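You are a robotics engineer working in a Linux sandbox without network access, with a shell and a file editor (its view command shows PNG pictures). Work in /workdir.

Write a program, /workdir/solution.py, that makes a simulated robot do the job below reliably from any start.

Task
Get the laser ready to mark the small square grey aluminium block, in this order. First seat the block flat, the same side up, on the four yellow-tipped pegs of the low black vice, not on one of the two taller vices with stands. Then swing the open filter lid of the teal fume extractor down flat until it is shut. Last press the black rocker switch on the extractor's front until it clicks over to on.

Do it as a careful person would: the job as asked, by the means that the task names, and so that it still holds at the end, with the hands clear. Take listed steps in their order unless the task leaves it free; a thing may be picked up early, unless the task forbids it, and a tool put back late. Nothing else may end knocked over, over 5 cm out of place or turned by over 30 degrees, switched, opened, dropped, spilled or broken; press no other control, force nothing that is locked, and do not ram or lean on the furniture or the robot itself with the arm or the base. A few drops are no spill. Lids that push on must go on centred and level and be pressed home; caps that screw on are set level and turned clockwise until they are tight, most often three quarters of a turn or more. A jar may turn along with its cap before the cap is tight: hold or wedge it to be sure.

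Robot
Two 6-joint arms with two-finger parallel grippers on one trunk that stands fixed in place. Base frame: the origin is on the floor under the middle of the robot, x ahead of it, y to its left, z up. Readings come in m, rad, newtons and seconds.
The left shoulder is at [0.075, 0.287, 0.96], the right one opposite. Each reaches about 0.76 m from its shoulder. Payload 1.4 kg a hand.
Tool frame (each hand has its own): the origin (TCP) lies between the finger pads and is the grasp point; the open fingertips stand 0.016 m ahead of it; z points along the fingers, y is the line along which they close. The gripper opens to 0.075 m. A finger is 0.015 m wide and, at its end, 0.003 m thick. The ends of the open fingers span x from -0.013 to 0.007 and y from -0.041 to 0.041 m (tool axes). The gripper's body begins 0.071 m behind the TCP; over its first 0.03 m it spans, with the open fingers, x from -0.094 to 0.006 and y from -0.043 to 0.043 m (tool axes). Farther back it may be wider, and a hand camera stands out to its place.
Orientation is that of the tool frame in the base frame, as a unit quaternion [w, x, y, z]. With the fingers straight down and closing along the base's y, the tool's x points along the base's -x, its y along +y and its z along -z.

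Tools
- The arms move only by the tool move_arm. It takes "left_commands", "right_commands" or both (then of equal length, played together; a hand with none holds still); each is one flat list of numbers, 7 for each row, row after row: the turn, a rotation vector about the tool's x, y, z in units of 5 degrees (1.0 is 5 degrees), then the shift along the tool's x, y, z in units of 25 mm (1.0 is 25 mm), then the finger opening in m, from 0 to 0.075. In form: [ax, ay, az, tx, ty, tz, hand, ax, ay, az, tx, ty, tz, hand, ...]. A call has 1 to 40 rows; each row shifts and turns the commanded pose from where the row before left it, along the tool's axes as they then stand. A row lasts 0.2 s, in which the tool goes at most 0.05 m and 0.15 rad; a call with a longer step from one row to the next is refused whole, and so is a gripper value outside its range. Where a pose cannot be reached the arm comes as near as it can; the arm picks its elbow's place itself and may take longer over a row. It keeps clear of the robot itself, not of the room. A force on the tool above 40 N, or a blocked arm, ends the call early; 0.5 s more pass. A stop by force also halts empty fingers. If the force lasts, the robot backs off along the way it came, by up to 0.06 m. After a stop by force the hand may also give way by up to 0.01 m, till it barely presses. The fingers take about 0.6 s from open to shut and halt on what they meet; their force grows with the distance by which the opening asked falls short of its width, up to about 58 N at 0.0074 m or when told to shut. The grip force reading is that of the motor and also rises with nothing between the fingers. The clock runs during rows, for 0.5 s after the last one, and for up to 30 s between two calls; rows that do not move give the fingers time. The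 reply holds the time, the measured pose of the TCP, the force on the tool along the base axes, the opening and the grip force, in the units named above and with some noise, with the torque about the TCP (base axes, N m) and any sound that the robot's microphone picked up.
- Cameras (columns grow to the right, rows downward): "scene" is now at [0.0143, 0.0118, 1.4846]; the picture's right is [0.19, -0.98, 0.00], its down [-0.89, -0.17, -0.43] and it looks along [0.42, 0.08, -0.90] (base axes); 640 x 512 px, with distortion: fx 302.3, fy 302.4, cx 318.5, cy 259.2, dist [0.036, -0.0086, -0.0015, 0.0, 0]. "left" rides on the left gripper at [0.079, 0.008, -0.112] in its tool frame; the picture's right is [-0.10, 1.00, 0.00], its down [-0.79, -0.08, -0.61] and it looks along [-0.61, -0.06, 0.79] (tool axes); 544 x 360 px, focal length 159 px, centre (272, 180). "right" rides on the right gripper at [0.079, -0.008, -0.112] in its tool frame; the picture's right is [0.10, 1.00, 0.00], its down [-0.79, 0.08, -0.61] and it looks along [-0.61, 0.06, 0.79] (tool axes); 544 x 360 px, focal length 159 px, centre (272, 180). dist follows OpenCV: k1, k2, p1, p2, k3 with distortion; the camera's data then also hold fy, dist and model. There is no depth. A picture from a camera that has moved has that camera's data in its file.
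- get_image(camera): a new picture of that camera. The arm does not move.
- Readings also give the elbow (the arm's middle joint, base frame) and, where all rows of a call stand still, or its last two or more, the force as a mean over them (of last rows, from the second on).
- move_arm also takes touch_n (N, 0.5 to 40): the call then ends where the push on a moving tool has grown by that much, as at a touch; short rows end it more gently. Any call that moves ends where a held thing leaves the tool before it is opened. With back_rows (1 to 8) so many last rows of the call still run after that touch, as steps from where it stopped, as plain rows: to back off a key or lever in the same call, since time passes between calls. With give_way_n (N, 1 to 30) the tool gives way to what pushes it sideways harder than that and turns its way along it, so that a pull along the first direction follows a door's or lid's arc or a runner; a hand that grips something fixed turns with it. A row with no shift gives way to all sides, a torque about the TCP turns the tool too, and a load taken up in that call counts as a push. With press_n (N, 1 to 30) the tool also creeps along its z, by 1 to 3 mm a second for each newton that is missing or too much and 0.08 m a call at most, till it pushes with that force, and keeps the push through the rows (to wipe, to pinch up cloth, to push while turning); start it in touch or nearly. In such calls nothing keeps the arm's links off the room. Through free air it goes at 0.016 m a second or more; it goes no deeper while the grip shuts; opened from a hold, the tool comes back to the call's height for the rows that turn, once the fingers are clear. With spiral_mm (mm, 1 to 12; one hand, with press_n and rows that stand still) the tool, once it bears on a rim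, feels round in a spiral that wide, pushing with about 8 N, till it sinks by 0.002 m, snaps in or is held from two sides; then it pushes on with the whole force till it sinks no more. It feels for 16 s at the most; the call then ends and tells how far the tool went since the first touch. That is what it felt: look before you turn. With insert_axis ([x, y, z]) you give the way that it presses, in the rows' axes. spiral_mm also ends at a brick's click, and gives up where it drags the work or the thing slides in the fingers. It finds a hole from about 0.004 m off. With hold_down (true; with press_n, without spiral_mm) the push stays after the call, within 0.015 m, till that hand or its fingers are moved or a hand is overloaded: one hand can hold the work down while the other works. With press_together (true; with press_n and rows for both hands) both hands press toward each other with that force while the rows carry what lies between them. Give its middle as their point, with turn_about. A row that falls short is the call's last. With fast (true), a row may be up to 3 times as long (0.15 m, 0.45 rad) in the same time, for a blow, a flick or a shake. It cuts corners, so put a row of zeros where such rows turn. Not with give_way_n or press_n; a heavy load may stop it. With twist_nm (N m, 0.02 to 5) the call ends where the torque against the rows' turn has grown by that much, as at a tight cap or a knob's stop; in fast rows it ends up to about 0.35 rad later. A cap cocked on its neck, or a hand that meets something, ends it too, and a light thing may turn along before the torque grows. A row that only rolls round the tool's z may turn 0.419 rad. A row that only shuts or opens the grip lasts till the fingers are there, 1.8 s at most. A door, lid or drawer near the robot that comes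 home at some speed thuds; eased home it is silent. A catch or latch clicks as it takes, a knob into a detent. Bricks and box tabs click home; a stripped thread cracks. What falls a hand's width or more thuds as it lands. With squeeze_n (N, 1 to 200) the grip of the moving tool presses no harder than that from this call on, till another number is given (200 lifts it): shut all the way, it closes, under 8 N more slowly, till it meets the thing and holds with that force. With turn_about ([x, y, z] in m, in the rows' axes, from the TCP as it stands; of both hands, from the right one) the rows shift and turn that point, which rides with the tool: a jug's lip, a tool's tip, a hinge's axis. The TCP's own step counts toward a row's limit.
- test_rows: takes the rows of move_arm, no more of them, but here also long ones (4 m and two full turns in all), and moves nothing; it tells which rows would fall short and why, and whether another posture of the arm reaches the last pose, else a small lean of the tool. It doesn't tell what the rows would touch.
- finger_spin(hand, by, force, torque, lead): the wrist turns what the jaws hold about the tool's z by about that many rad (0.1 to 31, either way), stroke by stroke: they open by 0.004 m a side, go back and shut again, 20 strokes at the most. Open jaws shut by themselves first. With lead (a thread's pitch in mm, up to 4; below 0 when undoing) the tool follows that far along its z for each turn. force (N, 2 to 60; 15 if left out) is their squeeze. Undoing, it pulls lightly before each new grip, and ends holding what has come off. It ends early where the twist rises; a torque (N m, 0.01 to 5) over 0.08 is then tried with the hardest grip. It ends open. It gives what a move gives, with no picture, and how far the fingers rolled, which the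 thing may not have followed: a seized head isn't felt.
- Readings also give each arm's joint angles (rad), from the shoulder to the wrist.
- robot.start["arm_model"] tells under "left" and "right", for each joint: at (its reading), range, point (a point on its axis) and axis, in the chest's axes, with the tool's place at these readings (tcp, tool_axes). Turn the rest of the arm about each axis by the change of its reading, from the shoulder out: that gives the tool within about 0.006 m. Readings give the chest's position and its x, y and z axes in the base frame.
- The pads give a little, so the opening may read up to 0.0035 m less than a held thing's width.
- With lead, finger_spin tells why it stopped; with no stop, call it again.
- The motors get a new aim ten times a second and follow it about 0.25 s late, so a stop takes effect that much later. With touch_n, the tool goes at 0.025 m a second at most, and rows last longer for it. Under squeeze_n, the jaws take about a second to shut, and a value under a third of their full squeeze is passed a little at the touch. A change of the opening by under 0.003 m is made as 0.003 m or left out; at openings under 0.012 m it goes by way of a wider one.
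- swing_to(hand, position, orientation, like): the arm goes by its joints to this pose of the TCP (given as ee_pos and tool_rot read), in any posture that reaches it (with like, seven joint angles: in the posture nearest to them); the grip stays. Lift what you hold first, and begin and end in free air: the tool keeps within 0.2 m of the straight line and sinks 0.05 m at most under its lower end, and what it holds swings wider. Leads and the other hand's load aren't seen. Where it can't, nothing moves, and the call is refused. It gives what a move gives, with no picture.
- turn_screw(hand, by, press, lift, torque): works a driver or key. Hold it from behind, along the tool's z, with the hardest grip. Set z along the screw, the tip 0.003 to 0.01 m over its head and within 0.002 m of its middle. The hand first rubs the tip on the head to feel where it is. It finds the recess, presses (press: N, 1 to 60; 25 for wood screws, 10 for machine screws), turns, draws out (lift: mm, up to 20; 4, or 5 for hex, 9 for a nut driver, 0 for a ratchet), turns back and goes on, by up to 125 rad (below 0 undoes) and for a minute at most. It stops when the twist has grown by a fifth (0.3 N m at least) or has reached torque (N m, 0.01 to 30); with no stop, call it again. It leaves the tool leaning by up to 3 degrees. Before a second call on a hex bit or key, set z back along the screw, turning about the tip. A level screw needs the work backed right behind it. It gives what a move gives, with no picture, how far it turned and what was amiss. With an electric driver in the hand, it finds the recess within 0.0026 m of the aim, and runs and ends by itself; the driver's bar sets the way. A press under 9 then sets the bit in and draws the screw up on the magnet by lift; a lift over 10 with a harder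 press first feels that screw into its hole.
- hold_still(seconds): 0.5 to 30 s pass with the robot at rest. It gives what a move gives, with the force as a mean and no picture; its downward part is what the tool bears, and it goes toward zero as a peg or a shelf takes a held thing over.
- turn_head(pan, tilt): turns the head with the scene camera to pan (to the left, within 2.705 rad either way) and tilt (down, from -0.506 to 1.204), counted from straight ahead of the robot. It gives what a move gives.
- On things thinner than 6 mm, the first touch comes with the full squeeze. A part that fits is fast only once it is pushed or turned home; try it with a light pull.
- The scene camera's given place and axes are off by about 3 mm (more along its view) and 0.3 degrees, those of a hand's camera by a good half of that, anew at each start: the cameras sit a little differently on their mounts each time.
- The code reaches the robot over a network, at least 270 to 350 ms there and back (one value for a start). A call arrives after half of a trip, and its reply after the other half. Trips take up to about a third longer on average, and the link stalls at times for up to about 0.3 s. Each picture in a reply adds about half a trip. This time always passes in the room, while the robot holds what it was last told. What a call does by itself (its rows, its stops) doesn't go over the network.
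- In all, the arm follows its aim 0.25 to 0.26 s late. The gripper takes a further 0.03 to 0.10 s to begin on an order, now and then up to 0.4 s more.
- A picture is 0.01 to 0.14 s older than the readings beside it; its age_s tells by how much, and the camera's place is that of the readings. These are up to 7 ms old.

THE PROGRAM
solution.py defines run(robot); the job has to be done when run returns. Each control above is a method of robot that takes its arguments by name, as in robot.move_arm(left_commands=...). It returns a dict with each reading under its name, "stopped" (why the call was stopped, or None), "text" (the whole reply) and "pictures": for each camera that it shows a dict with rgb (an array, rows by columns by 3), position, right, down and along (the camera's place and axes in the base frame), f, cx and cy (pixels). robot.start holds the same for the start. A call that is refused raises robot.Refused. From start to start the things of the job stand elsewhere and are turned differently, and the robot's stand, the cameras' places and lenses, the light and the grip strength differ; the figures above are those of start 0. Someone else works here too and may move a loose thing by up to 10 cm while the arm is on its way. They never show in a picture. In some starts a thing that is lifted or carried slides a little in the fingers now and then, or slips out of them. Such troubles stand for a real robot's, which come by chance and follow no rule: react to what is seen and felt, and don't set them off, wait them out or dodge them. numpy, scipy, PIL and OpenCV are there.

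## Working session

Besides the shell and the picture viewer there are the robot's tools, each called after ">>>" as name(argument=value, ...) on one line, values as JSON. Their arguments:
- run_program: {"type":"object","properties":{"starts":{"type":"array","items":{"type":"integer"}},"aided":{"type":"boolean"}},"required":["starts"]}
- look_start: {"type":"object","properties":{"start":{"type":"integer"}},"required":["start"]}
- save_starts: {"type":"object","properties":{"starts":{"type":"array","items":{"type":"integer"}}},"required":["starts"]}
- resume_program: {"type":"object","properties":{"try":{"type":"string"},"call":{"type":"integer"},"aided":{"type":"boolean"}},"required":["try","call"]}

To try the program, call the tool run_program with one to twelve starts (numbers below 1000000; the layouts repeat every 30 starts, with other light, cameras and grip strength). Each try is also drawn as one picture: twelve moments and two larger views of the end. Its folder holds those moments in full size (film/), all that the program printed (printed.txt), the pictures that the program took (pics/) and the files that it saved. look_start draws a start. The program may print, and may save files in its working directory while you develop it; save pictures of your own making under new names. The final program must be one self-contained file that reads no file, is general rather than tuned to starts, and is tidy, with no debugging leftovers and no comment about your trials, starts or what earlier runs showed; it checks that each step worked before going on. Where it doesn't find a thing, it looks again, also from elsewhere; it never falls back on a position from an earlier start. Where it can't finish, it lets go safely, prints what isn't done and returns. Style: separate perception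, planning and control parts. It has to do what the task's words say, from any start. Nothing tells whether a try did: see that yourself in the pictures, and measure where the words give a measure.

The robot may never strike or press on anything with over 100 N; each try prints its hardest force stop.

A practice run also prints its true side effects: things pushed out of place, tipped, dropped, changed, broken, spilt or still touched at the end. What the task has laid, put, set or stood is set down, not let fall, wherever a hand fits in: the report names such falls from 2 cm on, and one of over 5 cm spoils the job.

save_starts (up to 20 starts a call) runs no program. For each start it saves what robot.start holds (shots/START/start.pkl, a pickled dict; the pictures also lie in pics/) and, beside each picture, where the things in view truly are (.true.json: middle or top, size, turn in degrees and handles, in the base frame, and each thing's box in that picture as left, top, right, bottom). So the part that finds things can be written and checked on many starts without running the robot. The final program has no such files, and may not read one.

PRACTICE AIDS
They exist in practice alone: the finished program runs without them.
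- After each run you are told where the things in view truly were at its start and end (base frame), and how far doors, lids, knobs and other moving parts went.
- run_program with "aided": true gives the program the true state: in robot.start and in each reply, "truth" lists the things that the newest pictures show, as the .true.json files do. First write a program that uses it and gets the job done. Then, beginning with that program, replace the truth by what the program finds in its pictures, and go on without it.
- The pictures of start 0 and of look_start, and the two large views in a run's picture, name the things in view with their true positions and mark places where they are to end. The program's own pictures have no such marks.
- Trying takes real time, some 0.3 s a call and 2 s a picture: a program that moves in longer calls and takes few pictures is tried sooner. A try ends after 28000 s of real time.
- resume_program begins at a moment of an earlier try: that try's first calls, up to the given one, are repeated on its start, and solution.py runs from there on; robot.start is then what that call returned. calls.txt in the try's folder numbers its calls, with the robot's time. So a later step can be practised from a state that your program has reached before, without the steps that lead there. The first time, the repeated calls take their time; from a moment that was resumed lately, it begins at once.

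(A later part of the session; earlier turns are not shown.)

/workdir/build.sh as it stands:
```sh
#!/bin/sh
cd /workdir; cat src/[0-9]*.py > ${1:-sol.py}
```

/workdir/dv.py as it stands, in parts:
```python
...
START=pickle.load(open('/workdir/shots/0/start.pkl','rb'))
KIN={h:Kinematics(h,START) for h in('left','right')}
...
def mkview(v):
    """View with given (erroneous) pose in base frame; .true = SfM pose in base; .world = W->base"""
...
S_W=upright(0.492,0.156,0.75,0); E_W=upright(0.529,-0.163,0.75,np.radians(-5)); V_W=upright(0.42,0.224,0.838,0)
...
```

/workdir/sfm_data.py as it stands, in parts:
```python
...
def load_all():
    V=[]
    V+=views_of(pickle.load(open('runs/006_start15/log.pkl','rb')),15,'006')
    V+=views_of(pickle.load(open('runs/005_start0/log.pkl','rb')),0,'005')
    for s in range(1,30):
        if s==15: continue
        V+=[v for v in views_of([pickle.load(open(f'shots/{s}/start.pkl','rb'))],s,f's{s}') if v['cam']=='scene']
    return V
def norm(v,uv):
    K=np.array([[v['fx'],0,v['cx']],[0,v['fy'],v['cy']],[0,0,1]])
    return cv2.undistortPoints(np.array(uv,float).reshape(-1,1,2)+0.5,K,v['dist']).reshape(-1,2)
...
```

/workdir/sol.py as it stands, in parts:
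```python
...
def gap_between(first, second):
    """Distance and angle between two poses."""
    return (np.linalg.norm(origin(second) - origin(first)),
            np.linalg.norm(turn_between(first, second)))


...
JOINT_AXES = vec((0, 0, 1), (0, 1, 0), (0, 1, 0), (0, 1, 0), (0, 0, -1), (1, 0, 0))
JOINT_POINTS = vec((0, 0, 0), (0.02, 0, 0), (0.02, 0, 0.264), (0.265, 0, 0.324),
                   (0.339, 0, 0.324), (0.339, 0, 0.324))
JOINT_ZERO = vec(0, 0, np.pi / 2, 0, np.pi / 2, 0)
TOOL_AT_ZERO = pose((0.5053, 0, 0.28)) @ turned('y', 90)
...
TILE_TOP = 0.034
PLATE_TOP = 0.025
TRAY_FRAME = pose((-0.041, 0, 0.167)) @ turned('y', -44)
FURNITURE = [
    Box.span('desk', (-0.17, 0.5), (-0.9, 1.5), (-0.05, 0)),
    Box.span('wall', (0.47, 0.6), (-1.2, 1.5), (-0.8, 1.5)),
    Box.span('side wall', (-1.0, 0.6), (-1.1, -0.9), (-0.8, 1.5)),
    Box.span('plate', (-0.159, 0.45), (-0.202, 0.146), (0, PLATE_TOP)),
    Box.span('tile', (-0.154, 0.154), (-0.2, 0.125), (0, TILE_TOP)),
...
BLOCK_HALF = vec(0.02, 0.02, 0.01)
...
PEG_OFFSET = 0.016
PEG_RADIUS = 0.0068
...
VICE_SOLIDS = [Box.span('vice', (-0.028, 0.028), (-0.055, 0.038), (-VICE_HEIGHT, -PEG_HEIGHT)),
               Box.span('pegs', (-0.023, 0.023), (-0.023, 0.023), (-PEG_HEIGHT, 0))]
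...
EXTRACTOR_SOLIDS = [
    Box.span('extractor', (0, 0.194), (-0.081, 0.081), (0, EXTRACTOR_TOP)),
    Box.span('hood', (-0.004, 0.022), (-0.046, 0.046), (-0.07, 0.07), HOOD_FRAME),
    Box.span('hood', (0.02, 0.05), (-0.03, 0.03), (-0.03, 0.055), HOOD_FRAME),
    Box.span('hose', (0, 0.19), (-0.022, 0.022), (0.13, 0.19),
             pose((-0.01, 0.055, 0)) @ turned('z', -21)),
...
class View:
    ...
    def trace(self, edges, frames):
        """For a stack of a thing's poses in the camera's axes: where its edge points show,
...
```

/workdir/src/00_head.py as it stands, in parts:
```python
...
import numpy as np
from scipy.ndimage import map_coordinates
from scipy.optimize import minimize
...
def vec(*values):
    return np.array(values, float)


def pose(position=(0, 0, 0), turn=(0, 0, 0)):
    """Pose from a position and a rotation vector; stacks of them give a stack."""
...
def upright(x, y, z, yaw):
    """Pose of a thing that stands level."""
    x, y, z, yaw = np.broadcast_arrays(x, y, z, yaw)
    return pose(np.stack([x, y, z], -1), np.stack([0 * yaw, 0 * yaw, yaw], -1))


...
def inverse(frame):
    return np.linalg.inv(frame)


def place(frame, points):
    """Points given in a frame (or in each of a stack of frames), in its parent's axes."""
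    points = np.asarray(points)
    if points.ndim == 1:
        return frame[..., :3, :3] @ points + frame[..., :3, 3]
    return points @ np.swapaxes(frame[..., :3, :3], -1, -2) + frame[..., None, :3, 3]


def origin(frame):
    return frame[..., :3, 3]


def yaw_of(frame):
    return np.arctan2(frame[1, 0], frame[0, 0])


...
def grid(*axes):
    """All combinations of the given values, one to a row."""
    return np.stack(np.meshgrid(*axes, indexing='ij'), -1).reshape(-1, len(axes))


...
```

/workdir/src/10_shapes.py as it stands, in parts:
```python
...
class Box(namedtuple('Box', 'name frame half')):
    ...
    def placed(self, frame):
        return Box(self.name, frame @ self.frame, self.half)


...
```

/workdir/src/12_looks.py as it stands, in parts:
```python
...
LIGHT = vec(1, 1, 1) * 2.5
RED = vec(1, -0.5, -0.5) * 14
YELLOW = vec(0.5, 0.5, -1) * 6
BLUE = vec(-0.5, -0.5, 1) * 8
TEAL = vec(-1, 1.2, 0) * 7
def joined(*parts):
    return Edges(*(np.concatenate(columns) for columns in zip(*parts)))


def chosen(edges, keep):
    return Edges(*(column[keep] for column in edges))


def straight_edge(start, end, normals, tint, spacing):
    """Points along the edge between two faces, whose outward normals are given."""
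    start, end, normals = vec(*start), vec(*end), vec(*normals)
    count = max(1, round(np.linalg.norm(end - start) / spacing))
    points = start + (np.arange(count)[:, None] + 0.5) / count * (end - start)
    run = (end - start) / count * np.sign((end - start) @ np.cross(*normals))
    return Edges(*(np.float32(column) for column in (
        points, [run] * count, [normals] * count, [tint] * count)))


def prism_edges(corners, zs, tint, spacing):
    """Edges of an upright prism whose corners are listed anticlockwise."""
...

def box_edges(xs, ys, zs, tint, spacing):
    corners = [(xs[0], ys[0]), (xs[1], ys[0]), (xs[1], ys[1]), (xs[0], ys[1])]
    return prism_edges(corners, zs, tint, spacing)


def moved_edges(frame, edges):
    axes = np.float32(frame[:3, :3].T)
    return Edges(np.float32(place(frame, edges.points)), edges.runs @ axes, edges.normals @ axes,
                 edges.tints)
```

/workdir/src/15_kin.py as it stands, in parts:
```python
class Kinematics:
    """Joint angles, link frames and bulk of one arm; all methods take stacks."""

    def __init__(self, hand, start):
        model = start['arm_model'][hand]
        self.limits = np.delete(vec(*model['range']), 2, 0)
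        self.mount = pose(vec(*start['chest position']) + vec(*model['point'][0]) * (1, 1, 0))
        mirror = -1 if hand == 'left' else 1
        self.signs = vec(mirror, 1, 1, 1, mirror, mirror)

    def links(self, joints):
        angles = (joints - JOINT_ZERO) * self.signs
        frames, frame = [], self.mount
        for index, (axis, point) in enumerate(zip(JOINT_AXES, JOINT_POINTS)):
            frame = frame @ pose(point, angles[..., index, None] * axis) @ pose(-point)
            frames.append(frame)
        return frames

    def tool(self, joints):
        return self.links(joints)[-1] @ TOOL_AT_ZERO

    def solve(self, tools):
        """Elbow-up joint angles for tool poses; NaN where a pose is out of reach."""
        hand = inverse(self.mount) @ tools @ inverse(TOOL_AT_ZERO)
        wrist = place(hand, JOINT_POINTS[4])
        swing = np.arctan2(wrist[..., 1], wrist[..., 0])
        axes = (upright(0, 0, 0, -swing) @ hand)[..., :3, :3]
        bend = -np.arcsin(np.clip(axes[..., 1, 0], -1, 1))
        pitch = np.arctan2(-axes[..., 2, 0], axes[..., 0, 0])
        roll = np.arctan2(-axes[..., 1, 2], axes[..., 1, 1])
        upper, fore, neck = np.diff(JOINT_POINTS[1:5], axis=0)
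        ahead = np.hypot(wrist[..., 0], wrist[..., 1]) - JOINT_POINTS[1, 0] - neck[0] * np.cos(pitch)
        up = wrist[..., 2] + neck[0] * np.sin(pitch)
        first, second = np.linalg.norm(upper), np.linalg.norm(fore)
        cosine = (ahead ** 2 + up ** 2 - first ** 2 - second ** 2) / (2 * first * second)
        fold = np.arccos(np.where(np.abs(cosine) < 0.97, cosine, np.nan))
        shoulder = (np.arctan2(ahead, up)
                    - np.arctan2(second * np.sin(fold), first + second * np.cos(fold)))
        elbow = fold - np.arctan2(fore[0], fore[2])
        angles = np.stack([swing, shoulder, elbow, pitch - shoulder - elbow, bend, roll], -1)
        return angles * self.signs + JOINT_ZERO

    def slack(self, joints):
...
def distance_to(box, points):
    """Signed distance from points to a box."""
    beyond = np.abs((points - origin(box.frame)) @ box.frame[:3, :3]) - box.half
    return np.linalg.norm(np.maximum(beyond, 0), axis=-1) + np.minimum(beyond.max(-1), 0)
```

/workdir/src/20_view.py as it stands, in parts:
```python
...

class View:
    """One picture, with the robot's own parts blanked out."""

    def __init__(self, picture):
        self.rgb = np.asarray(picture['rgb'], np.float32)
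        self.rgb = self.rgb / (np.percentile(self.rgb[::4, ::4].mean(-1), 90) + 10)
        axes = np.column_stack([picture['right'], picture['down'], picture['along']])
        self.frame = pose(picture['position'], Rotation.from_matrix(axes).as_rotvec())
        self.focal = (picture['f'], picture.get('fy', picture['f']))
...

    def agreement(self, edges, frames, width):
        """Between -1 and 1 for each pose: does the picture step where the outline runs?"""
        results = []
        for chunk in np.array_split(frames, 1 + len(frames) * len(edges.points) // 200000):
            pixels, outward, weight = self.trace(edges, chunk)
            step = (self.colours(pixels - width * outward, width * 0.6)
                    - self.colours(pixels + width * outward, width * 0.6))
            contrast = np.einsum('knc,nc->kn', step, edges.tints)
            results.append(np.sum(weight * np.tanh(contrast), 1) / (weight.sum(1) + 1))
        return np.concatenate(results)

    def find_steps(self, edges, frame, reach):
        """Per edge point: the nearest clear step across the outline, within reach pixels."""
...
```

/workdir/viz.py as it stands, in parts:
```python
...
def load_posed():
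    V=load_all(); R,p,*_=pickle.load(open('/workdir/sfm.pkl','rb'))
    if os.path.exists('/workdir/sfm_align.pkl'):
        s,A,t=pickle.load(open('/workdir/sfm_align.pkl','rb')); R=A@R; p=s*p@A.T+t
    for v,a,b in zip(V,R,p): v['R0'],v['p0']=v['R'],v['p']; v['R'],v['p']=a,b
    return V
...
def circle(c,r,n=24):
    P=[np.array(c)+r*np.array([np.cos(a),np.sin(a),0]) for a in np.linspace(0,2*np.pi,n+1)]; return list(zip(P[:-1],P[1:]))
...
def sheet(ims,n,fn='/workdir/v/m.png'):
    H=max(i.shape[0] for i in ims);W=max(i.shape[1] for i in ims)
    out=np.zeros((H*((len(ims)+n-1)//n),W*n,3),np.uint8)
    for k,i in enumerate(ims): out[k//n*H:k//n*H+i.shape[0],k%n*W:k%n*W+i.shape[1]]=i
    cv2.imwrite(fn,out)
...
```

View /workdir/v/m.png

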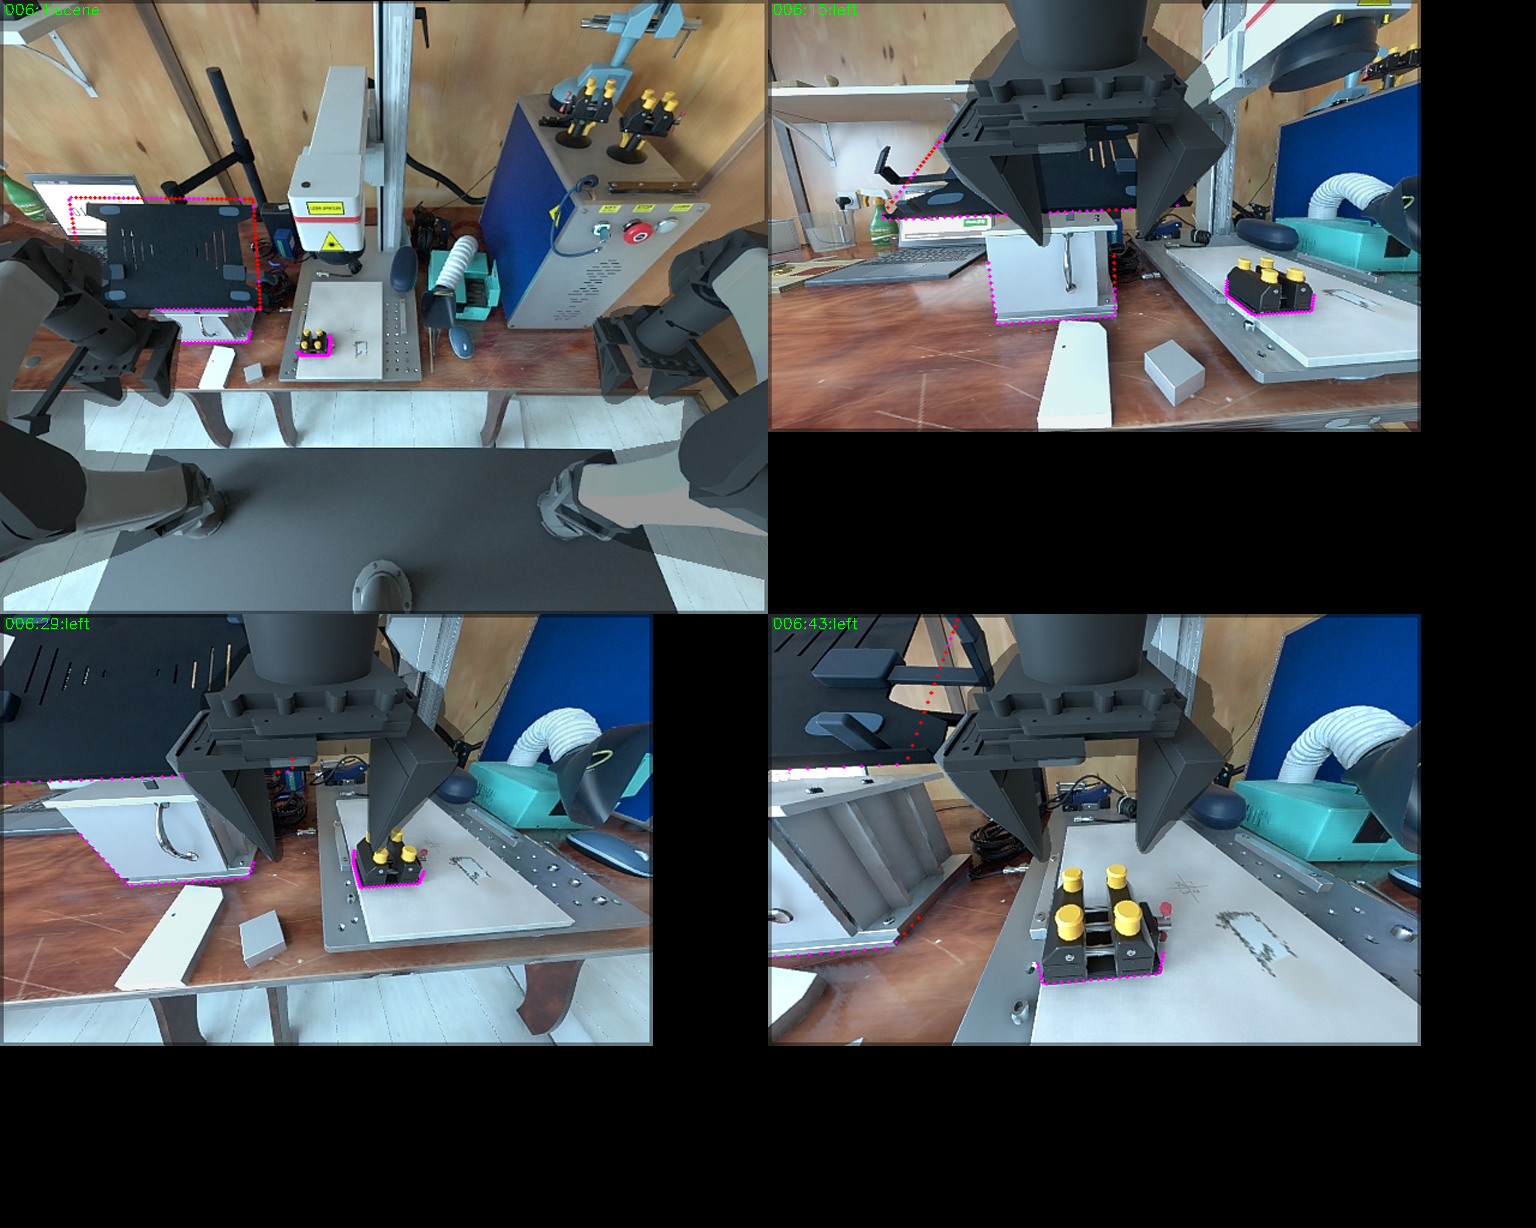

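```bash
cd /workdir && python - <<'E'
s=open('src/12_looks.py').read()
s=s.replace('''def box_edges(xs, ys, zs, tint, spacing):
    corners = [(xs[0], ys[0]), (xs[1], ys[0]), (xs[1], ys[1]), (xs[0], ys[1])]
    return prism_edges(corners, zs, tint, spacing)
''','''def box_edges(xs, ys, zs, tint, spacing, where=lambda x, y, z: x == x):
    corners = [(xs[0], ys[0]), (xs[1], ys[0]), (xs[1], ys[1]), (xs[0], ys[1])]
    edges = prism_edges(corners, zs, tint, spacing)
    return chosen(edges, where(*edges.points.T))


def peg_edges(x, y):
    corners = [(x + PEG_RADIUS * np.cos(angle), y + PEG_RADIUS * np.sin(angle))
               for angle in np.radians(np.arange(0, 360, 30))]
    return prism_edges(corners, (-0.0129, -0.0007), YELLOW, 0.0035)
''')
s+='''

UP, DOWN = (0, 0, 1), (0, 0, -1)
STATION_EDGES = joined(
    box_edges((-0.154, 0.154), (-0.1055, 0.1055), (PLATE_TOP, TILE_TOP), LIGHT, 0.008),
    box_edges((-0.156, 0.3), (-0.204, 0.151), (0.014, 0.024), -RED, 0.008,
              lambda x, y, z: x < 0.05),
    straight_edge((-0.17, -0.7, 0), (-0.17, 0.7, 0), (UP, DOWN), RED, 0.015),
    box_edges((-0.002, 0.002), (-0.672, -0.45), (0.0116, 0.42), -RED, 0.012,
              lambda x, y, z: (y < -0.46) & (z < 0.41)),
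    box_edges((0.016, 0.436), (-0.4506, -0.4496), (0.0286, 0.414), BLUE, 0.015),
    box_edges((-0.07, 0.06), (-0.0734, 0.0285), (0.3725, 0.481), LIGHT, 0.01,
              lambda x, y, z: x < 0.03),
    box_edges((-0.035, 0.11), (0.2626, 0.4386), (0, 0.12), -RED, 0.01,
              lambda x, y, z: (x < 0) & (y > 0.27) & (z < 0.1) | (z < 0.001) & (x < -0.03)),
    moved_edges(TRAY_FRAME, straight_edge((-0.003, 0.2, 0), (-0.003, 0.53, 0), (UP, DOWN),
                                          -LIGHT, 0.012)))
BLOCK_EDGES = box_edges(*np.outer(BLOCK_HALF, (-1, 1)), -RED, 0.003)
VICE_EDGES = joined(
    *(peg_edges(x, y) for x, y in product((-PEG_OFFSET, PEG_OFFSET), repeat=2)),
    box_edges((-0.0225, 0.0225), (-0.0377, 0.0362), (-0.053, -0.03), -LIGHT, 0.004,
              lambda x, y, z: z < -0.035))
EXTRACTOR_EDGES = joined(
    box_edges((0.0005, 0.192), (-0.0813, 0.0786), (0.006, 0.0841), TEAL, 0.005,
              lambda x, y, z: (y > -0.012) | (z < 0.058) | (x > 0.12)),
    box_edges((-0.0018, 0), (-0.0124, 0.03), (0.0357, 0.0805), -TEAL, 0.003))
'''
open('src/12_looks.py','w').write(s)
E
cat > src/22_fit.py <<'E'


class Placement:
    """Where something rigid is believed to be. Its six errors are a shift along the base
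    axes and a turn about its own origin."""

    def __init__(self, frame, sigmas):
        self.frame = frame
        self.covariance = np.diag(np.square(sigmas))

    def posed(self, errors):
        unturned = pose(-origin(self.frame)) @ self.frame
        return pose(origin(self.frame) + errors[..., :3], errors[..., 3:]) @ unturned

    def accept(self, errors, covariance):
        self.frame, self.covariance = self.posed(errors), covariance

    def loosen(self, sigmas):
        self.covariance = self.covariance + np.diag(np.square(sigmas))


def doubt(sideways, height, tilt_degrees, yaw_degrees):
    tilt, yaw = np.radians([tilt_degrees, yaw_degrees])
    return vec(sideways, sideways, height, tilt, tilt, yaw)


DRAWS = np.vstack([np.zeros(9), np.random.default_rng(0).normal(size=(799, 9))])


def climb(score, candidates, scatter, widths, keep=16, tries=40):
    """Follow the best candidates uphill while the picture is read ever more finely.
    Gives the summits and their scores, best first."""
    seeds = candidates[np.argsort(-score(candidates, widths[0]))[:keep]]
    for level, width in enumerate(widths):
        around = seeds[:, None] + DRAWS[:tries, :len(scatter)] @ scatter.T * 0.65 ** level
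        merits = score(around.reshape(-1, len(scatter)), width).reshape(len(seeds), -1)
        seeds, merits = around[np.arange(len(seeds)), merits.argmax(1)], merits.max(1)
    order = np.argsort(-merits)
    return seeds[order], merits[order]


def in_sight(edges, frame, eye, boxes):
    """The edge points of a thing that no box hides from the eye."""
    points = place(frame, edges.points)
    keep = np.ones(len(points), bool)
    for box in boxes:
        start, ends = place(inverse(box.frame), eye), place(inverse(box.frame), points)
        rays = ends - start + 1e-9
        first, second = (-box.half - start) / rays, (box.half - start) / rays
        enters, leaves = np.minimum(first, second).max(1), np.maximum(first, second).min(1)
        blocks = (enters < leaves) & (enters > 0) & (enters < 1)
        keep &= ~blocks | (distance_to(box, points) < 0.006)
    return chosen(edges, keep)


Match = namedtuple('Match', 'errors covariances supports lengths')


def match_outlines(view, camera, targets, guesses, reaches):
    """Fit the camera's pose and those of the things together, within what is known of each.

    targets are pairs of a placement and its edges; guesses are the errors to start from,
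    the camera's first. A support is the share of a thing's outline that the picture confirms.
    """
    unknowns = [camera] + [placement for placement, _ in targets]
    cuts = np.cumsum([len(guess) for guess in guesses])[:-1]
    errors = np.concatenate(guesses)
    prior = np.linalg.inv(block_diag(*(unknown.covariance for unknown in unknowns)))
    nudges = np.vstack([np.zeros(len(errors)), 1e-5 * np.eye(len(errors))])
    for reach in reaches:
        camera_errors, *thing_errors = np.split(errors + nudges, cuts, 1)
        to_camera = inverse(camera.posed(camera_errors))
        found = []
        for (placement, edges), own in zip(targets, thing_errors):
            frames = to_camera @ placement.posed(own)
            steps, outward, weight, strength = view.find_steps(edges, frames[0], reach)
            pixels = view.pixels(place(frames, edges.points))
            found.append((np.sum((pixels - steps) * outward, -1), weight, strength))
        misses, weights, strengths = (np.concatenate(column, -1) for column in zip(*found))
        slopes = (misses[1:] - misses[0]) / 1e-5
        change = np.zeros(len(errors))
        for _ in range(4):
            share = weights * strengths / (1 + ((misses[0] + change @ slopes) / (reach / 3)) ** 2)
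            information = (slopes * share) @ slopes.T / EDGE_NOISE ** 2 + prior
            pull = (slopes * share) @ misses[0] / EDGE_NOISE ** 2 + prior @ errors
            change = -np.linalg.solve(information, pull)
        errors = errors + change
    covariance = np.linalg.inv(information)
    lengths = [weight.sum() for _, weight, _ in found]
    supports = [np.sum(weight * strength * (np.abs(miss[0]) < 1.2)) / (weight.sum() + 1)
                for miss, weight, strength in found]
    return Match(np.split(errors, cuts),
                 [covariance[np.ix_(part, part)] for part in np.split(np.arange(len(errors)), cuts)],
                 supports, lengths)
E
sed -i 's/^from scipy.ndimage import map_coordinates/from scipy.linalg import block_diag/; /^from scipy.optimize import minimize/d' src/00_head.py
sed -i 's/^class View:/EDGE_NOISE = 1.2  # pixels; generous, since the errors along an edge go together\n\n\nclass View:/' src/20_view.py
sed -i 's|/ (weight.sum(1) + 1))|/ (weight.sum(1) + wanted))|; s/def agreement(self, edges, frames, width):/def agreement(self, edges, frames, width, wanted=1):/' src/20_view.py
./build.sh
cat > t13.py <<'E'
from dv import *
import time
V=[v for v in load_all() if v['cam']=='scene']
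E=chosen(STATION_EDGES,slice(None,None,3)); E=E._replace(runs=E.runs*3)
print(len(STATION_EDGES.points),len(E.points))
for v in V:
    w=mkview(v); t0=time.time()
    Ci=inverse(w.frame)
    def score(c,width): return w.agreement(E,Ci@upright(c[:,0],c[:,1],0.75,c[:,2]),width,40)
    cand=grid(np.arange(0.3,0.85,0.035),np.arange(-0.5,0.6,0.035),np.radians(np.arange(-75,76,5)))
    cand=np.c_[np.cos(cand[:,2])*cand[:,0]-np.sin(cand[:,2])*cand[:,1],np.sin(cand[:,2])*cand[:,0]+np.cos(cand[:,2])*cand[:,1],cand[:,2]]
    s,m=climb(score,cand,np.diag([0.015,0.015,np.radians(2.5)]),(9,6,4,3,2),keep=40)
    st=Placement(upright(s[0,0],s[0,1],0.75,s[0,2]),doubt(0.02,0.0003,0.02,3)); cam=Placement(w.frame,doubt(0.003,0.004,0.3,0.3))
    e=in_sight(STATION_EDGES,st.frame,origin(w.frame),[b.placed(st.frame) for b in FURNITURE])
    M=match_outlines(w,cam,[(st,e)],[np.zeros(6)]*2,(6,4,3,2,2))
    F=st.posed(M.errors[1]); D=inverse(w.world@S_W)@F
    other=[mm for ss,mm in zip(s,m) if np.linalg.norm((ss-s[0])*[1,1,0.3])>0.04]
    print(v['id'],'merit %.2f other %.2f'%(m[0],max(other+[0])),'err',(D[:3,3]*1000).round(1),np.degrees(yaw_of(D)).round(2),'sup %.2f len %.0f t %.1f'%(M.supports[0],M.lengths[0],time.time()-t0))
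E
python t13.py
```

```text
1013 338
006:0:scene merit 0.43 other 0.27 err [ 1.7  2.  -0. ] 0.15 sup 0.75 len 123 t 1.2
006:4:scene merit 0.67 other 0.21 err [ 1.   1.1 -0. ] 0.2 sup 0.86 len 306 t 1.2
006:6:scene merit 0.65 other 0.24 err [ 0.4  2.3 -0. ] 0.1 sup 0.83 len 303 t 1.1
006:8:scene merit 0.67 other 0.28 err [ 2.4  0.1 -0. ] 0.11 sup 0.88 len 317 t 1.1
006:10:scene merit 0.68 other 0.27 err [ 3.9  1.1 -0. ] 0.1 sup 0.83 len 328 t 1.1
005:0:scene merit 0.38 other 0.24 err [ 4.1 -2.7 -0. ] 0.14 sup 0.81 len 99 t 1.1
005:4:scene merit 0.66 other 0.29 err [ 3.7 -4.  -0. ] 0.18 sup 0.87 len 338 t 1.2
005:15:scene merit 0.63 other 0.21 err [ 3.2 -4.4 -0. ] 0.22 sup 0.86 len 280 t 1.1
005:20:scene merit 0.64 other 0.23 err [ 2.9 -4.6 -0. ] 0.23 sup 0.87 len 296 t 1.2
005:32:scene merit 0.63 other 0.23 err [ 4.1 -3.9 -0. ] 0.11 sup 0.86 len 265 t 1.2
005:35:scene merit 0.65 other 0.22 err [ 4.4 -3.7 -0. ] 0.12 sup 0.87 len 282 t 1.2
005:38:scene merit 0.64 other 0.23 err [ 3.9 -4.  -0. ] 0.12 sup 0.84 len 295 t 1.1
s1:0:scene merit 0.42 other 0.28 err [ 4.1 -2.5 -0. ] -0.11 sup 0.76 len 108 t 1.1
s2:0:scene merit 0.61 other 0.29 err [ 8.5  0.1 -0. ] 0.22 sup 0.86 len 207 t 1.2
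s3:0:scene merit 0.51 other 0.29 err [-7.6  2.7  0. ] -0.02 sup 0.76 len 117 t 1.2
s4:0:scene merit 0.51 other 0.31 err [ 1.2  1.2 -0. ] -0.02 sup 0.82 len 123 t 1.2
s5:0:scene merit 0.46 other 0.29 err [ 4.  -0.8 -0. ] 0.29 sup 0.79 len 109 t 1.2
s6:0:scene merit 0.52 other 0.27 err [ 2.4  2.  -0. ] 0.28 sup 0.84 len 131 t 1.2
s7:0:scene merit 0.64 other 0.32 err [1.3 2.9 0. ] 0.28 sup 0.92 len 234 t 1.1
s8:0:scene merit 0.60 other 0.27 err [ 6.8 -1.9 -0. ] 0.08 sup 0.87 len 246 t 1.2
s9:0:scene merit 0.63 other 0.26 err [-1.2  1.2  0. ] 0.18 sup 0.84 len 232 t 1.2
s10:0:scene merit 0.46 other 0.37 err [ 5.2 -1.6 -0. ] 0.26 sup 0.78 len 133 t 1.2
s11:0:scene merit 0.41 other 0.24 err [ 0.6 -3.5 -0. ] 0.13 sup 0.78 len 129 t 1.2
s12:0:scene merit 0.59 other 0.27 err [ 1.5 -0.7  0. ] 0.02 sup 0.86 len 225 t 1.2
s13:0:scene merit 0.44 other 0.19 err [ 4.1 -3.3 -0. ] 0.02 sup 0.80 len 106 t 1.2
s14:0:scene merit 0.64 other 0.31 err [2.2 0.9 0. ] 0.53 sup 0.87 len 208 t 1.1
s16:0:scene merit 0.63 other 0.27 err [ 4.5  3.2 -0. ] 0.04 sup 0.87 len 213 t 1.1
s17:0:scene merit 0.43 other 0.28 err [18.1  5.  -0. ] 0.01 sup 0.80 len 118 t 1.2
s18:0:scene merit 0.66 other 0.34 err [ 3.1 -0.9  0. ] 0.09 sup 0.88 len 263 t 1.1
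s19:0:scene merit 0.66 other 0.31 err [-0.  -1.9  0. ] 0.12 sup 0.87 len 214 t 1.2
s20:0:scene merit 0.42 other 0.34 err [ 7.3  3.8 -0. ] -0.13 sup 0.83 len 93 t 1.1
s21:0:scene merit 0.42 other 0.31 err [18.6  1.6 -0. ] -0.46 sup 0.81 len 109 t 1.1
s22:0:scene merit 0.62 other 0.28 err [-1.3  3.1  0. ] 0.5 sup 0.87 len 214 t 1.1
s23:0:scene merit 0.64 other 0.26 err [1.6 1.8 0. ] 0.23 sup 0.87 len 245 t 1.1
s24:0:scene merit 0.48 other 0.30 err [1.3 0.6 0. ] 0.09 sup 0.79 len 136 t 1.2
s25:0:scene merit 0.65 other 0.27 err [ 5.9 -2.7  0. ] 0.14 sup 0.87 len 204 t 1.0
s26:0:scene merit 0.44 other 0.32 err [12.   3.8 -0. ] -0.42 sup 0.73 len 99 t 1.2
s27:0:scene merit 0.43 other 0.25 err [ 2.  -1.5 -0. ] 0.26 sup 0.61 len 97 t 1.1
s28:0:scene merit 0.52 other 0.37 err [ 0.1 -1.   0. ] 0.24 sup 0.82 len 165 t 1.1
s29:0:scene merit 0.65 other 0.32 err [ 5.1 -0.  -0. ] 0.63 sup 0.89 len 224 t 1.1
```

```bash
cd /workdir && cat > t14.py <<'E'
from dv import *
print(KIN['left'].limits.T, KIN['left'].mount[:3,3])
V={v['id']:v for v in load_posed()}
v=V['006:4:scene']; w=mkview(v)
def hit(u,z):
    d=w.true[:3,:3]@np.r_[norm(v,u)[0],1]; return w.true[:3,3]+d*(z-w.true[2,3])/d[2]
for z in (0.88,0.893,0.9): print(z,[hit(np.array(u)/1.3,z).round(3) for u in [(165,486),(663,486),(215,555),(610,555),(413,635)]])
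E
python t14.py
python - <<'E'
s=open('/workdir/src/15_kin.py').read()
s=s.replace('''    """Joint angles, link frames and bulk of one arm; all methods take stacks."""
''','''    """Joint angles, link frames and bulk of one arm; all methods take stacks.

    The nine errors are by how much the arm truly differs from what its motors read:
    an offset for each joint, then a shift of the whole.
    """
''')
s=s.replace('''        self.signs = vec(mirror, 1, 1, 1, mirror, mirror)

    def links(self, joints):
        angles = (joints - JOINT_ZERO) * self.signs
        frames, frame = [], self.mount
''','''        self.signs = vec(mirror, 1, 1, 1, mirror, mirror)
        self.errors = np.zeros(9)

    def links(self, joints, more_errors=0):
        errors = self.errors + more_errors
        angles = (joints + errors[..., :6] - JOINT_ZERO) * self.signs
        frames, frame = [], pose(errors[..., 6:]) @ self.mount
''')
s=s.replace('''    def tool(self, joints):
        return self.links(joints)[-1] @ TOOL_AT_ZERO
''','''    def tool(self, joints, more_errors=0):
        return self.links(joints, more_errors)[-1] @ TOOL_AT_ZERO

    def levers(self, joints, point):
        """How a point (base frame) that rides on the tool moves with each joint: 6 x 3."""
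        frames = self.links(joints)
        return vec(*(sign * np.cross(frame[:3, :3] @ axis, point - place(frame, pivot))
                     for frame, axis, pivot, sign in zip(frames, JOINT_AXES, JOINT_POINTS, self.signs)))
''')
s=s.replace('''        hand = inverse(self.mount) @ tools''','''        hand = inverse(pose(self.errors[6:]) @ self.mount) @ tools''')
s=s.replace('''        return angles * self.signs + JOINT_ZERO
''','''        return angles * self.signs + JOINT_ZERO - self.errors[:6]
''')
open('/workdir/src/15_kin.py','w').write(s)
s=open('/workdir/src/22_fit.py').read()
s=s.replace('''def doubt(''','''class HandCamera:
    """Where a hand's camera is believed to be. What the pictures teach goes into the
    errors of the arm's kinematics."""

    def __init__(self, kinematics, joints):
        self.kinematics, self.joints, self.mount = kinematics, joints, np.eye(4)
        levers = kinematics.levers(joints, origin(kinematics.tool(joints)))
        turns = np.radians([0.7, 0.7, 0.7, 2.8, 1.3, 2.2])[:, None] * np.hstack([np.eye(6), -levers])
        self.covariance = turns.T @ turns + np.diag([0] * 6 + [0.007 ** 2] * 3)

    def move_to(self, joints, mount):
        travel = min(np.abs(joints - self.joints).max(), 1)
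        drift = np.r_[np.radians([0.1, 0.1, 0.1, 0.3, 0.3, 0.3]), [0.001] * 3] * (0.5 + 1.5 * travel)
        self.covariance = self.covariance + np.diag(drift ** 2)
        self.joints, self.mount = joints, mount

    def posed(self, errors):
        return self.kinematics.tool(self.joints, errors) @ self.mount

    @property
    def frame(self):
        return self.posed(np.zeros(9))

    def accept(self, errors, covariance):
        self.kinematics.errors = self.kinematics.errors + errors
        self.covariance = covariance


def doubt(''')
s=s.replace('''def moved_edges''','''def moved_edges''')
open('/workdir/src/22_fit.py','w').write(s)
s=open('/workdir/src/12_looks.py').read()
s=s.replace('''def straight_edge(''','''def thinned(edges, stride):
    return chosen(edges._replace(runs=edges.runs * stride), slice(None, None, stride))


def straight_edge(''')
open('/workdir/src/12_looks.py','w').write(s)
E
./build.sh
cat > t15.py <<'E'
from dv import *
import time,sys
fresh=len(sys.argv)>1
V=[v for v in load_posed() if v['cam']!='scene']
cams={}; errs=[]
for v in V:
    w=mkview(v); h=v['cam']; key=(v['id'][:3],h); t0=time.time()
    if key not in cams or fresh: cams[key]=HandCamera(Kinematics(h,START),w.q[h])
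    cam=cams[key]; mount=inverse(KIN[h].tool(w.q[h]))@w.frame; cam.move_to(w.q[h],mount)
    st=Placement(w.world@S_W,doubt(1e-4,1e-4,.01,.01)); vi=Placement(w.world@V_W,doubt(2e-3,5e-4,.1,1)); ex=Placement(w.world@E_W,doubt(2e-3,5e-4,.1,1))
    boxes=[b.placed(st.frame) for b in FURNITURE]+[b.placed(vi.frame) for b in VICE_SOLIDS]+[b.placed(ex.frame) for b in EXTRACTOR_SOLIDS]
    tg=[(p,in_sight(e,p.frame,origin(cam.frame),boxes)) for p,e in((st,STATION_EDGES),(vi,VICE_EDGES),(ex,EXTRACTOR_EDGES))]
    allE=thinned(joined(*[moved_edges(p.frame,e) for p,e in tg]),3)
    L=np.linalg.cholesky(cam.covariance)
    pre=inverse(w.true@inverse(mount))@cam.frame@inverse(mount)
    s,m=climb(lambda c,width:w.agreement(allE,inverse(cam.posed(c)),width,20),DRAWS@L.T*1.2,L*0.4,(8,5,3,2),keep=8)
    M=match_outlines(w,cam,tg,[s[0]]+[np.zeros(6)]*3,(5,4,3,2,2))
    sup=np.dot(M.supports,M.lengths)/sum(M.lengths)
    if sup>0.5: cam.accept(M.errors[0],M.covariances[0])
    k=1 if h=='left' else 2
    thing=tg[k][0].posed(M.errors[1+k]); 
    tool=cam.frame@inverse(mount); true=w.true@inverse(mount)
    D=inverse(inverse(tg[k][0].frame)@true)@(inverse(thing)@tool)
    f=lambda D:'%4.1fmm %4.2fdeg'%(np.linalg.norm(D[:3,3])*1000,np.degrees(gap_between(np.eye(4),D)[1]))
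    print('%-14s pre'%v['id'],f(pre),'post',f(inverse(true)@tool),'rel',f(D),(D[:3,3]*1000).round(1),'m %.2f'%m[0],np.round(M.supports,2),np.round(M.lengths),'t %.1f'%(time.time()-t0))
E
python t15.py 1
```

```text
[[-2.5831 -1.5359  0.0349 -1.5359  0.0349 -2.0595]
 [ 3.0194  2.0595  3.0543  1.5359  3.1067  2.0595]] [0.0598 0.2998 0.9599]
0.88 [array([0.158, 0.42 , 0.88 ]), array([ 0.156, -0.42 ,  0.88 ]), array([0.059, 0.303, 0.88 ]), array([ 0.058, -0.298,  0.88 ]), array([-0.034,  0.001,  0.88 ])]
0.893 [array([0.155, 0.411, 0.893]), array([ 0.154, -0.411,  0.893]), array([0.059, 0.296, 0.893]), array([ 0.058, -0.292,  0.893]), array([-0.032,  0.001,  0.893])]
0.9 [array([0.154, 0.406, 0.9  ]), array([ 0.152, -0.406,  0.9  ]), array([0.058, 0.293, 0.9  ]), array([ 0.057, -0.288,  0.9  ]), array([-0.032,  0.001,  0.9  ])]
006:0:right    pre  7.2mm 4.87deg post  8.5mm 0.88deg rel  6.8mm 0.94deg [-3.6 -5.   2.9] m 0.73 [0.82 0.69 0.94] [192.  52.  28.] t 0.2
006:0:left     pre  3.2mm 2.11deg post  2.5mm 0.32deg rel  2.9mm 0.34deg [-1.6  2.1 -1.3] m 0.79 [0.95 0.86 0.86] [193.  14.   6.] t 0.1
006:13:left    pre  5.1mm 2.61deg post  2.8mm 0.47deg rel  0.9mm 0.45deg [ 0.4 -0.5  0.6] m 0.78 [0.82 0.91 0.66] [261.  44.  20.] t 0.2
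006:15:left    pre  5.7mm 2.88deg post  1.7mm 0.40deg rel  2.0mm 0.56deg [-1.4  0.   1.5] m 0.68 [0.7  0.74 0.78] [213.  66.  22.] t 0.2
006:17:left    pre  5.0mm 3.07deg post  0.8mm 0.04deg rel  1.6mm 0.11deg [-0.6  0.5  1.4] m 0.63 [0.74 0.88 0.69] [203.  45.  12.] t 0.2
006:19:left    pre  4.1mm 2.91deg post  0.5mm 0.23deg rel  1.3mm 0.23deg [-0.4  0.7  1. ] m 0.66 [0.7  0.87 0.72] [205.  34.   6.] t 0.1
006:21:left    pre  3.3mm 2.54deg post  0.8mm 0.31deg rel  2.7mm 0.53deg [-2.4  1.2  0.2] m 0.75 [0.76 0.82 0.86] [251.  43.   6.] t 0.2
006:23:left    pre  2.4mm 2.43deg post  0.7mm 0.16deg rel  2.6mm 0.55deg [-2.3  0.8  1.1] m 0.72 [0.89 0.8  0.76] [173.  60.  26.] t 0.1
006:25:left    pre  2.8mm 2.15deg post  0.8mm 0.22deg rel  2.7mm 0.55deg [-2.4 -0.6  1.1] m 0.69 [0.91 0.69 0.  ] [116.  97.  10.] t 0.2
006:27:left    pre  2.2mm 2.77deg post  0.6mm 0.11deg rel  1.5mm 0.18deg [-1.1  1.  -0.2] m 0.71 [0.84 0.91 0.75] [205.  35.  18.] t 0.2
006:29:left    pre  2.7mm 2.32deg post  0.9mm 0.09deg rel  0.9mm 0.11deg [-0.8  0.1  0.2] m 0.78 [0.93 0.86 0.7 ] [237.  47.  27.] t 0.1
006:31:left    pre  5.5mm 2.25deg post  0.7mm 0.14deg rel  1.3mm 0.31deg [-0.6  0.2  1.1] m 0.70 [0.72 0.81 0.77] [196.  75.  21.] t 0.1
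006:33:left    pre  6.9mm 1.04deg post  1.9mm 0.43deg rel  0.7mm 0.22deg [-0.1  0.1  0.7] m 0.66 [0.77 0.81 0.8 ] [153.  84.  43.] t 0.1
006:35:left    pre  7.0mm 1.11deg post  1.5mm 0.39deg rel  1.2mm 0.37deg [-0.1 -0.1  1.2] m 0.73 [0.8  0.76 0.92] [143.  69.  47.] t 0.1
006:37:left    pre  2.9mm 1.95deg post  0.9mm 0.13deg rel  0.7mm 0.17deg [-0.5 -0.2  0.4] m 0.75 [0.87 0.85 0.73] [244.  67.  27.] t 0.1
006:39:left    pre  3.1mm 2.20deg post  1.1mm 0.33deg rel  0.4mm 0.38deg [-0.4  0.1  0. ] m 0.73 [0.85 0.83 0.76] [179.  83.  27.] t 0.1
006:41:left    pre  2.1mm 2.26deg post  0.8mm 0.30deg rel  0.6mm 0.33deg [-0.6  0.   0.1] m 0.77 [0.96 0.77 0.73] [206.  79.  36.] t 0.1
006:43:left    pre  3.9mm 2.31deg post  0.3mm 0.11deg rel  0.9mm 0.36deg [-0.9 -0.   0.3] m 0.73 [0.87 0.74 0.8 ] [141.  94.  33.] t 0.1
006:45:left    pre  3.3mm 2.24deg post  0.4mm 0.18deg rel  0.5mm 0.37deg [-0.4 -0.3 -0.1] m 0.68 [0.93 0.43 0.73] [131.  84.  40.] t 0.1
006:47:left    pre  7.0mm 2.08deg post  0.5mm 0.13deg rel  1.0mm 0.13deg [-0.2  0.4  0.9] m 0.59 [0.62 0.76 0.74] [118.  92.  28.] t 0.2
006:49:left    pre  4.9mm 2.48deg post  0.9mm 0.16deg rel  1.5mm 0.40deg [-0.3  0.4  1.4] m 0.76 [0.89 0.67 0.63] [207.  97.  14.] t 0.1
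006:51:left    pre  5.4mm 2.64deg post  1.5mm 0.27deg rel  3.2mm 0.28deg [-1.7  1.7  2.1] m 0.77 [0.9  0.63 0.48] [189. 101.  12.] t 0.2
006:53:left    pre  6.0mm 1.70deg post  1.2mm 0.12deg rel  1.2mm 0.56deg [-1.1  0.3  0.2] m 0.71 [0.93 0.67 0.  ] [77. 89.  0.] t 0.1
006:55:left    pre  6.6mm 2.75deg post  0.4mm 0.07deg rel  2.1mm 0.18deg [ 1.6 -1.1 -0.9] m 0.70 [0.91 0.56 0.69] [160.  60.  17.] t 0.2
006:57:left    pre  6.0mm 2.65deg post  0.5mm 0.07deg rel  2.6mm 0.07deg [ 2.  -1.3 -0.9] m 0.69 [0.91 0.56 0.69] [156.  67.  17.] t 0.1
006:59:left    pre  6.1mm 2.18deg post  0.9mm 0.16deg rel  2.2mm 0.20deg [-0.9  1.2  1.6] m 0.80 [0.89 0.68 0.89] [186.  80.  28.] t 0.1
006:62:right   pre 16.1mm 7.15deg post  8.1mm 1.26deg rel  8.2mm 1.25deg [ 3.5 -0.2  7.3] m 0.56 [0.66 0.11 0.65] [192.  26.  43.] t 0.2
006:64:right   pre 15.6mm 6.79deg post  0.5mm 0.10deg rel  1.0mm 0.12deg [-0.5 -0.4  0.8] m 0.64 [0.55 0.77 0.66] [236.  42.  53.] t 0.2
006:66:right   pre 21.9mm 5.11deg post  2.5mm 0.26deg rel  2.2mm 0.43deg [-0.6  2.  -0.8] m 0.68 [0.68 0.88 0.9 ] [219.  38.  44.] t 0.1
006:68:right   pre 18.3mm 5.72deg post  6.8mm 0.53deg rel  3.5mm 0.33deg [ 0.3 -2.3  2.6] m 0.64 [0.71 0.48 0.88] [175.  33.  60.] t 0.2
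006:70:right   pre 19.4mm 4.17deg post  9.2mm 1.18deg rel  8.6mm 1.27deg [-1.8  1.8  8.2] m 0.60 [0.72 0.   0.81] [163.   0.  17.] t 0.1
006:72:right   pre 10.7mm 5.15deg post  8.7mm 0.63deg rel  6.1mm 0.85deg [-1.8 -3.8  4.4] m 0.66 [0.72 0.63 0.88] [197.  46.  35.] t 0.2
006:74:right   pre  9.1mm 5.35deg post  6.8mm 1.37deg rel  6.4mm 1.36deg [ 0.1 -0.2  6.4] m 0.59 [0.67 0.   0.67] [132.   0.  42.] t 0.2
006:76:right   pre 13.2mm 6.23deg post  4.8mm 0.42deg rel  2.0mm 0.43deg [ 0.2  0.7 -1.8] m 0.62 [0.56 0.62 0.81] [158.  57.  59.] t 0.2
006:78:right   pre 14.3mm 4.59deg post  5.9mm 1.10deg rel  6.9mm 1.17deg [-1.1  0.9  6.7] m 0.65 [0.76 0.   0.73] [116.   0.  42.] t 0.2
006:80:right   pre 14.4mm 5.43deg post  8.8mm 2.12deg rel  8.8mm 2.13deg [3.7 1.1 7.9] m 0.60 [0.62 0.   0.66] [127.   0.  59.] t 0.2
006:82:right   pre 13.7mm 5.57deg post  3.8mm 0.71deg rel  1.5mm 0.66deg [ 0.4  1.2 -0.8] m 0.62 [0.62 0.   0.95] [82.  0. 90.] t 0.2
006:84:right   pre  9.0mm 4.32deg post  6.8mm 1.53deg rel  4.2mm 1.43deg [-3.5 -0.6  2.2] m 0.61 [0.55 0.   0.87] [63.  0. 80.] t 0.2
006:86:right   pre 16.4mm 3.63deg post  9.6mm 2.21deg rel  7.9mm 2.21deg [-4.7  1.9 -6. ] m 0.56 [0.89 0.   0.87] [38.  0. 84.] t 0.2
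006:88:right   pre 19.1mm 3.98deg post  9.4mm 2.69deg rel 12.7mm 3.18deg [-3.3 11.6 -3.7] m 0.50 [0.73 0.   0.76] [31.  0. 43.] t 0.1
006:90:right   pre 11.3mm 5.44deg post  9.3mm 2.34deg rel  7.0mm 2.34deg [ 5.9  3.8 -0.1] m 0.60 [0.56 0.   0.82] [98.  0. 45.] t 0.1
006:92:right   pre 33.0mm 9.54deg post 33.0mm 9.54deg rel 33.4mm 9.51deg [ -7.7  -2.9 -32.4] m 0.41 [0.25 0.13 0.49] [169.  50. 105.] t 0.2
006:94:right   pre 11.4mm 5.44deg post  6.7mm 0.25deg rel  4.1mm 0.59deg [-0.   0.7  4. ] m 0.62 [0.64 0.   0.92] [ 51.   0. 110.] t 0.2
006:96:right   pre 12.4mm 5.59deg post  4.8mm 1.07deg rel  1.6mm 1.02deg [-0.4  1.   1.1] m 0.67 [0.71 0.   0.92] [45.  0. 95.] t 0.2
006:98:right   pre 11.2mm 5.88deg post  5.0mm 1.27deg rel  2.0mm 1.93deg [-1.  -1.4  0.9] m 0.63 [0.53 0.   0.9 ] [ 85.   0. 105.] t 0.2
006:100:right  pre  8.4mm 5.80deg post  1.1mm 1.53deg rel  2.0mm 2.08deg [-0.4 -1.9  0.2] m 0.63 [0.46 0.48 0.85] [106.  35. 131.] t 0.2
006:102:right  pre 14.6mm 4.97deg post  7.5mm 0.45deg rel  4.3mm 0.71deg [-1.5  0.3  4. ] m 0.60 [0.74 0.   0.86] [56.  0. 97.] t 0.1
006:104:right  pre 21.6mm 6.31deg post  4.6mm 2.58deg rel  4.4mm 2.45deg [-3.7  2.1 -1. ] m 0.49 [0.62 0.64 0.61] [128.  41.  77.] t 0.1
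006:106:right  pre 16.0mm 3.90deg post  3.0mm 1.77deg rel  1.8mm 1.68deg [-0.6  0.2  1.6] m 0.62 [0.7  0.   0.89] [70.  0. 61.] t 0.2
005:0:right    pre  3.6mm 1.74deg post  5.0mm 0.48deg rel  4.8mm 0.50deg [-1.8 -4.4  0.3] m 0.77 [0.93 0.81 0.82] [143.  38.  18.] t 0.1
005:0:left     pre  8.8mm 3.97deg post  3.8mm 0.66deg rel  4.1mm 0.66deg [-3.3  1.7 -1.7] m 0.75 [0.91 0.88 0.69] [184.  14.   2.] t 0.1
005:6:left     pre  4.3mm 3.90deg post  0.2mm 0.06deg rel  1.1mm 0.04deg [-0.5  0.9  0.3] m 0.79 [0.88 0.88 0.79] [245.  36.  13.] t 0.1
005:8:left     pre  3.1mm 3.95deg post  0.2mm 0.12deg rel  1.2mm 0.07deg [-0.7  0.9  0.3] m 0.71 [0.86 0.87 0.76] [201.  28.  21.] t 0.1
005:10:left    pre  8.0mm 4.38deg post  1.4mm 0.34deg rel  0.2mm 0.32deg [ 0.1  0.1 -0.1] m 0.75 [0.86 0.86 0.79] [239.  65.  12.] t 0.1
005:12:left    pre  7.0mm 4.56deg post  1.4mm 0.40deg rel  0.4mm 0.37deg [-0.2  0.1 -0.4] m 0.74 [0.89 0.79 0.77] [196.  81.  17.] t 0.2
005:14:left    pre  6.8mm 4.55deg post  0.8mm 0.16deg rel  0.8mm 0.36deg [-0.7  0.   0.2] m 0.71 [0.87 0.72 0.78] [135.  93.  29.] t 0.2
005:17:left    pre 11.1mm 4.54deg post  0.5mm 0.05deg rel  0.9mm 0.08deg [-0.2  0.4  0.8] m 0.59 [0.65 0.73 0.74] [109.  91.  31.] t 0.1
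005:19:left    pre  8.9mm 3.66deg post  1.3mm 0.25deg rel  1.0mm 0.24deg [-0.3  0.8  0.5] m 0.74 [0.86 0.62 0.62] [195.  97.  13.] t 0.1
005:22:left    pre  8.7mm 5.06deg post  0.9mm 0.10deg rel  0.7mm 0.20deg [-0.5  0.4 -0.2] m 0.66 [0.88 0.7  0.  ] [75. 94.  0.] t 0.1
005:25:right   pre  3.5mm 2.48deg post  7.3mm 0.49deg rel  7.3mm 1.74deg [-1.2 -6.3  3.5] m 0.73 [0.75 0.65 0.77] [220.  61.  42.] t 0.1
005:27:right   pre  3.2mm 2.84deg post  8.3mm 1.64deg rel  8.1mm 1.48deg [2.6 1.3 7.6] m 0.63 [0.65 0.   0.66] [128.   0.  60.] t 0.2
005:29:right   pre  3.7mm 2.72deg post  2.8mm 0.34deg rel  1.4mm 0.55deg [-0.5  1.2  0.5] m 0.63 [0.62 0.   0.9 ] [93.  0. 86.] t 0.1
005:31:right   pre  3.8mm 2.74deg post  2.8mm 0.43deg rel  1.3mm 0.64deg [-0.   1.2  0.6] m 0.62 [0.63 0.   0.9 ] [89.  0. 85.] t 0.2
005:34:right   pre  6.8mm 2.88deg post  6.0mm 2.07deg rel  4.4mm 1.76deg [3.2 2.1 2.2] m 0.65 [0.71 0.   0.76] [65.  0. 56.] t 0.1
005:37:right   pre  4.8mm 3.20deg post  0.9mm 2.14deg rel  1.6mm 2.20deg [-1.6 -0.3  0.2] m 0.47 [0.81 0.   0.66] [25.  0. 20.] t 0.1
005:40:right   pre  4.6mm 3.44deg post  5.6mm 0.73deg rel  3.5mm 1.23deg [-0.1 -0.7  3.4] m 0.69 [0.8  0.   0.92] [114.   0.  82.] t 0.2
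```

```bash
cd /workdir && cat > t16.py <<'E'
from dv import *
import sys
V={v['id']:v for v in load_posed()}
ims=[]
for i in sys.argv[1:]:
    w=mkview(V[i]); st,ex,vi=w.world@S_W,w.world@E_W,w.world@V_W
    boxes=[b.placed(st) for b in FURNITURE]+[b.placed(vi) for b in VICE_SOLIDS]+[b.placed(ex) for b in EXTRACTOR_SOLIDS]
    s=1.5; im=np.clip(w.rgb*0.7,0,1)**0.8*255; im=cv2.resize(im[...,::-1].astype(np.uint8),None,fx=s,fy=s,interpolation=cv2.INTER_CUBIC)
    for F,e in((st,STATION_EDGES),(ex,EXTRACTOR_EDGES)):
        e=in_sight(e,F,origin(w.true),boxes); C=inverse(w.true)@F
        px,out,wt=(a[0] for a in w.trace(e,C[None])); f,_,wt2,stg=w.find_steps(e,C,5)
        for p,a,b,g in zip(px,wt2,stg,f):
            if a>0:
                P=lambda p:tuple((((p+0.5)*s-0.5)*16).astype(int))
                cv2.circle(im,P(p),16,(255,0,255) if b>0.3 else (0,0,255),-1,cv2.LINE_AA,4)
                if b>0.3: cv2.line(im,P(p),P(p+(g-p)*5),(0,255,0),1,cv2.LINE_AA,4)
    im=im[::-1,::-1].copy(); cv2.putText(im,i,(4,14),0,0.5,(0,255,0)); ims.append(im)
sheet(ims,2)
E
python t16.py 006:62:right 006:74:right 006:80:right 005:27:right 006:96:right 005:25:right
```

```text
(no output)
```

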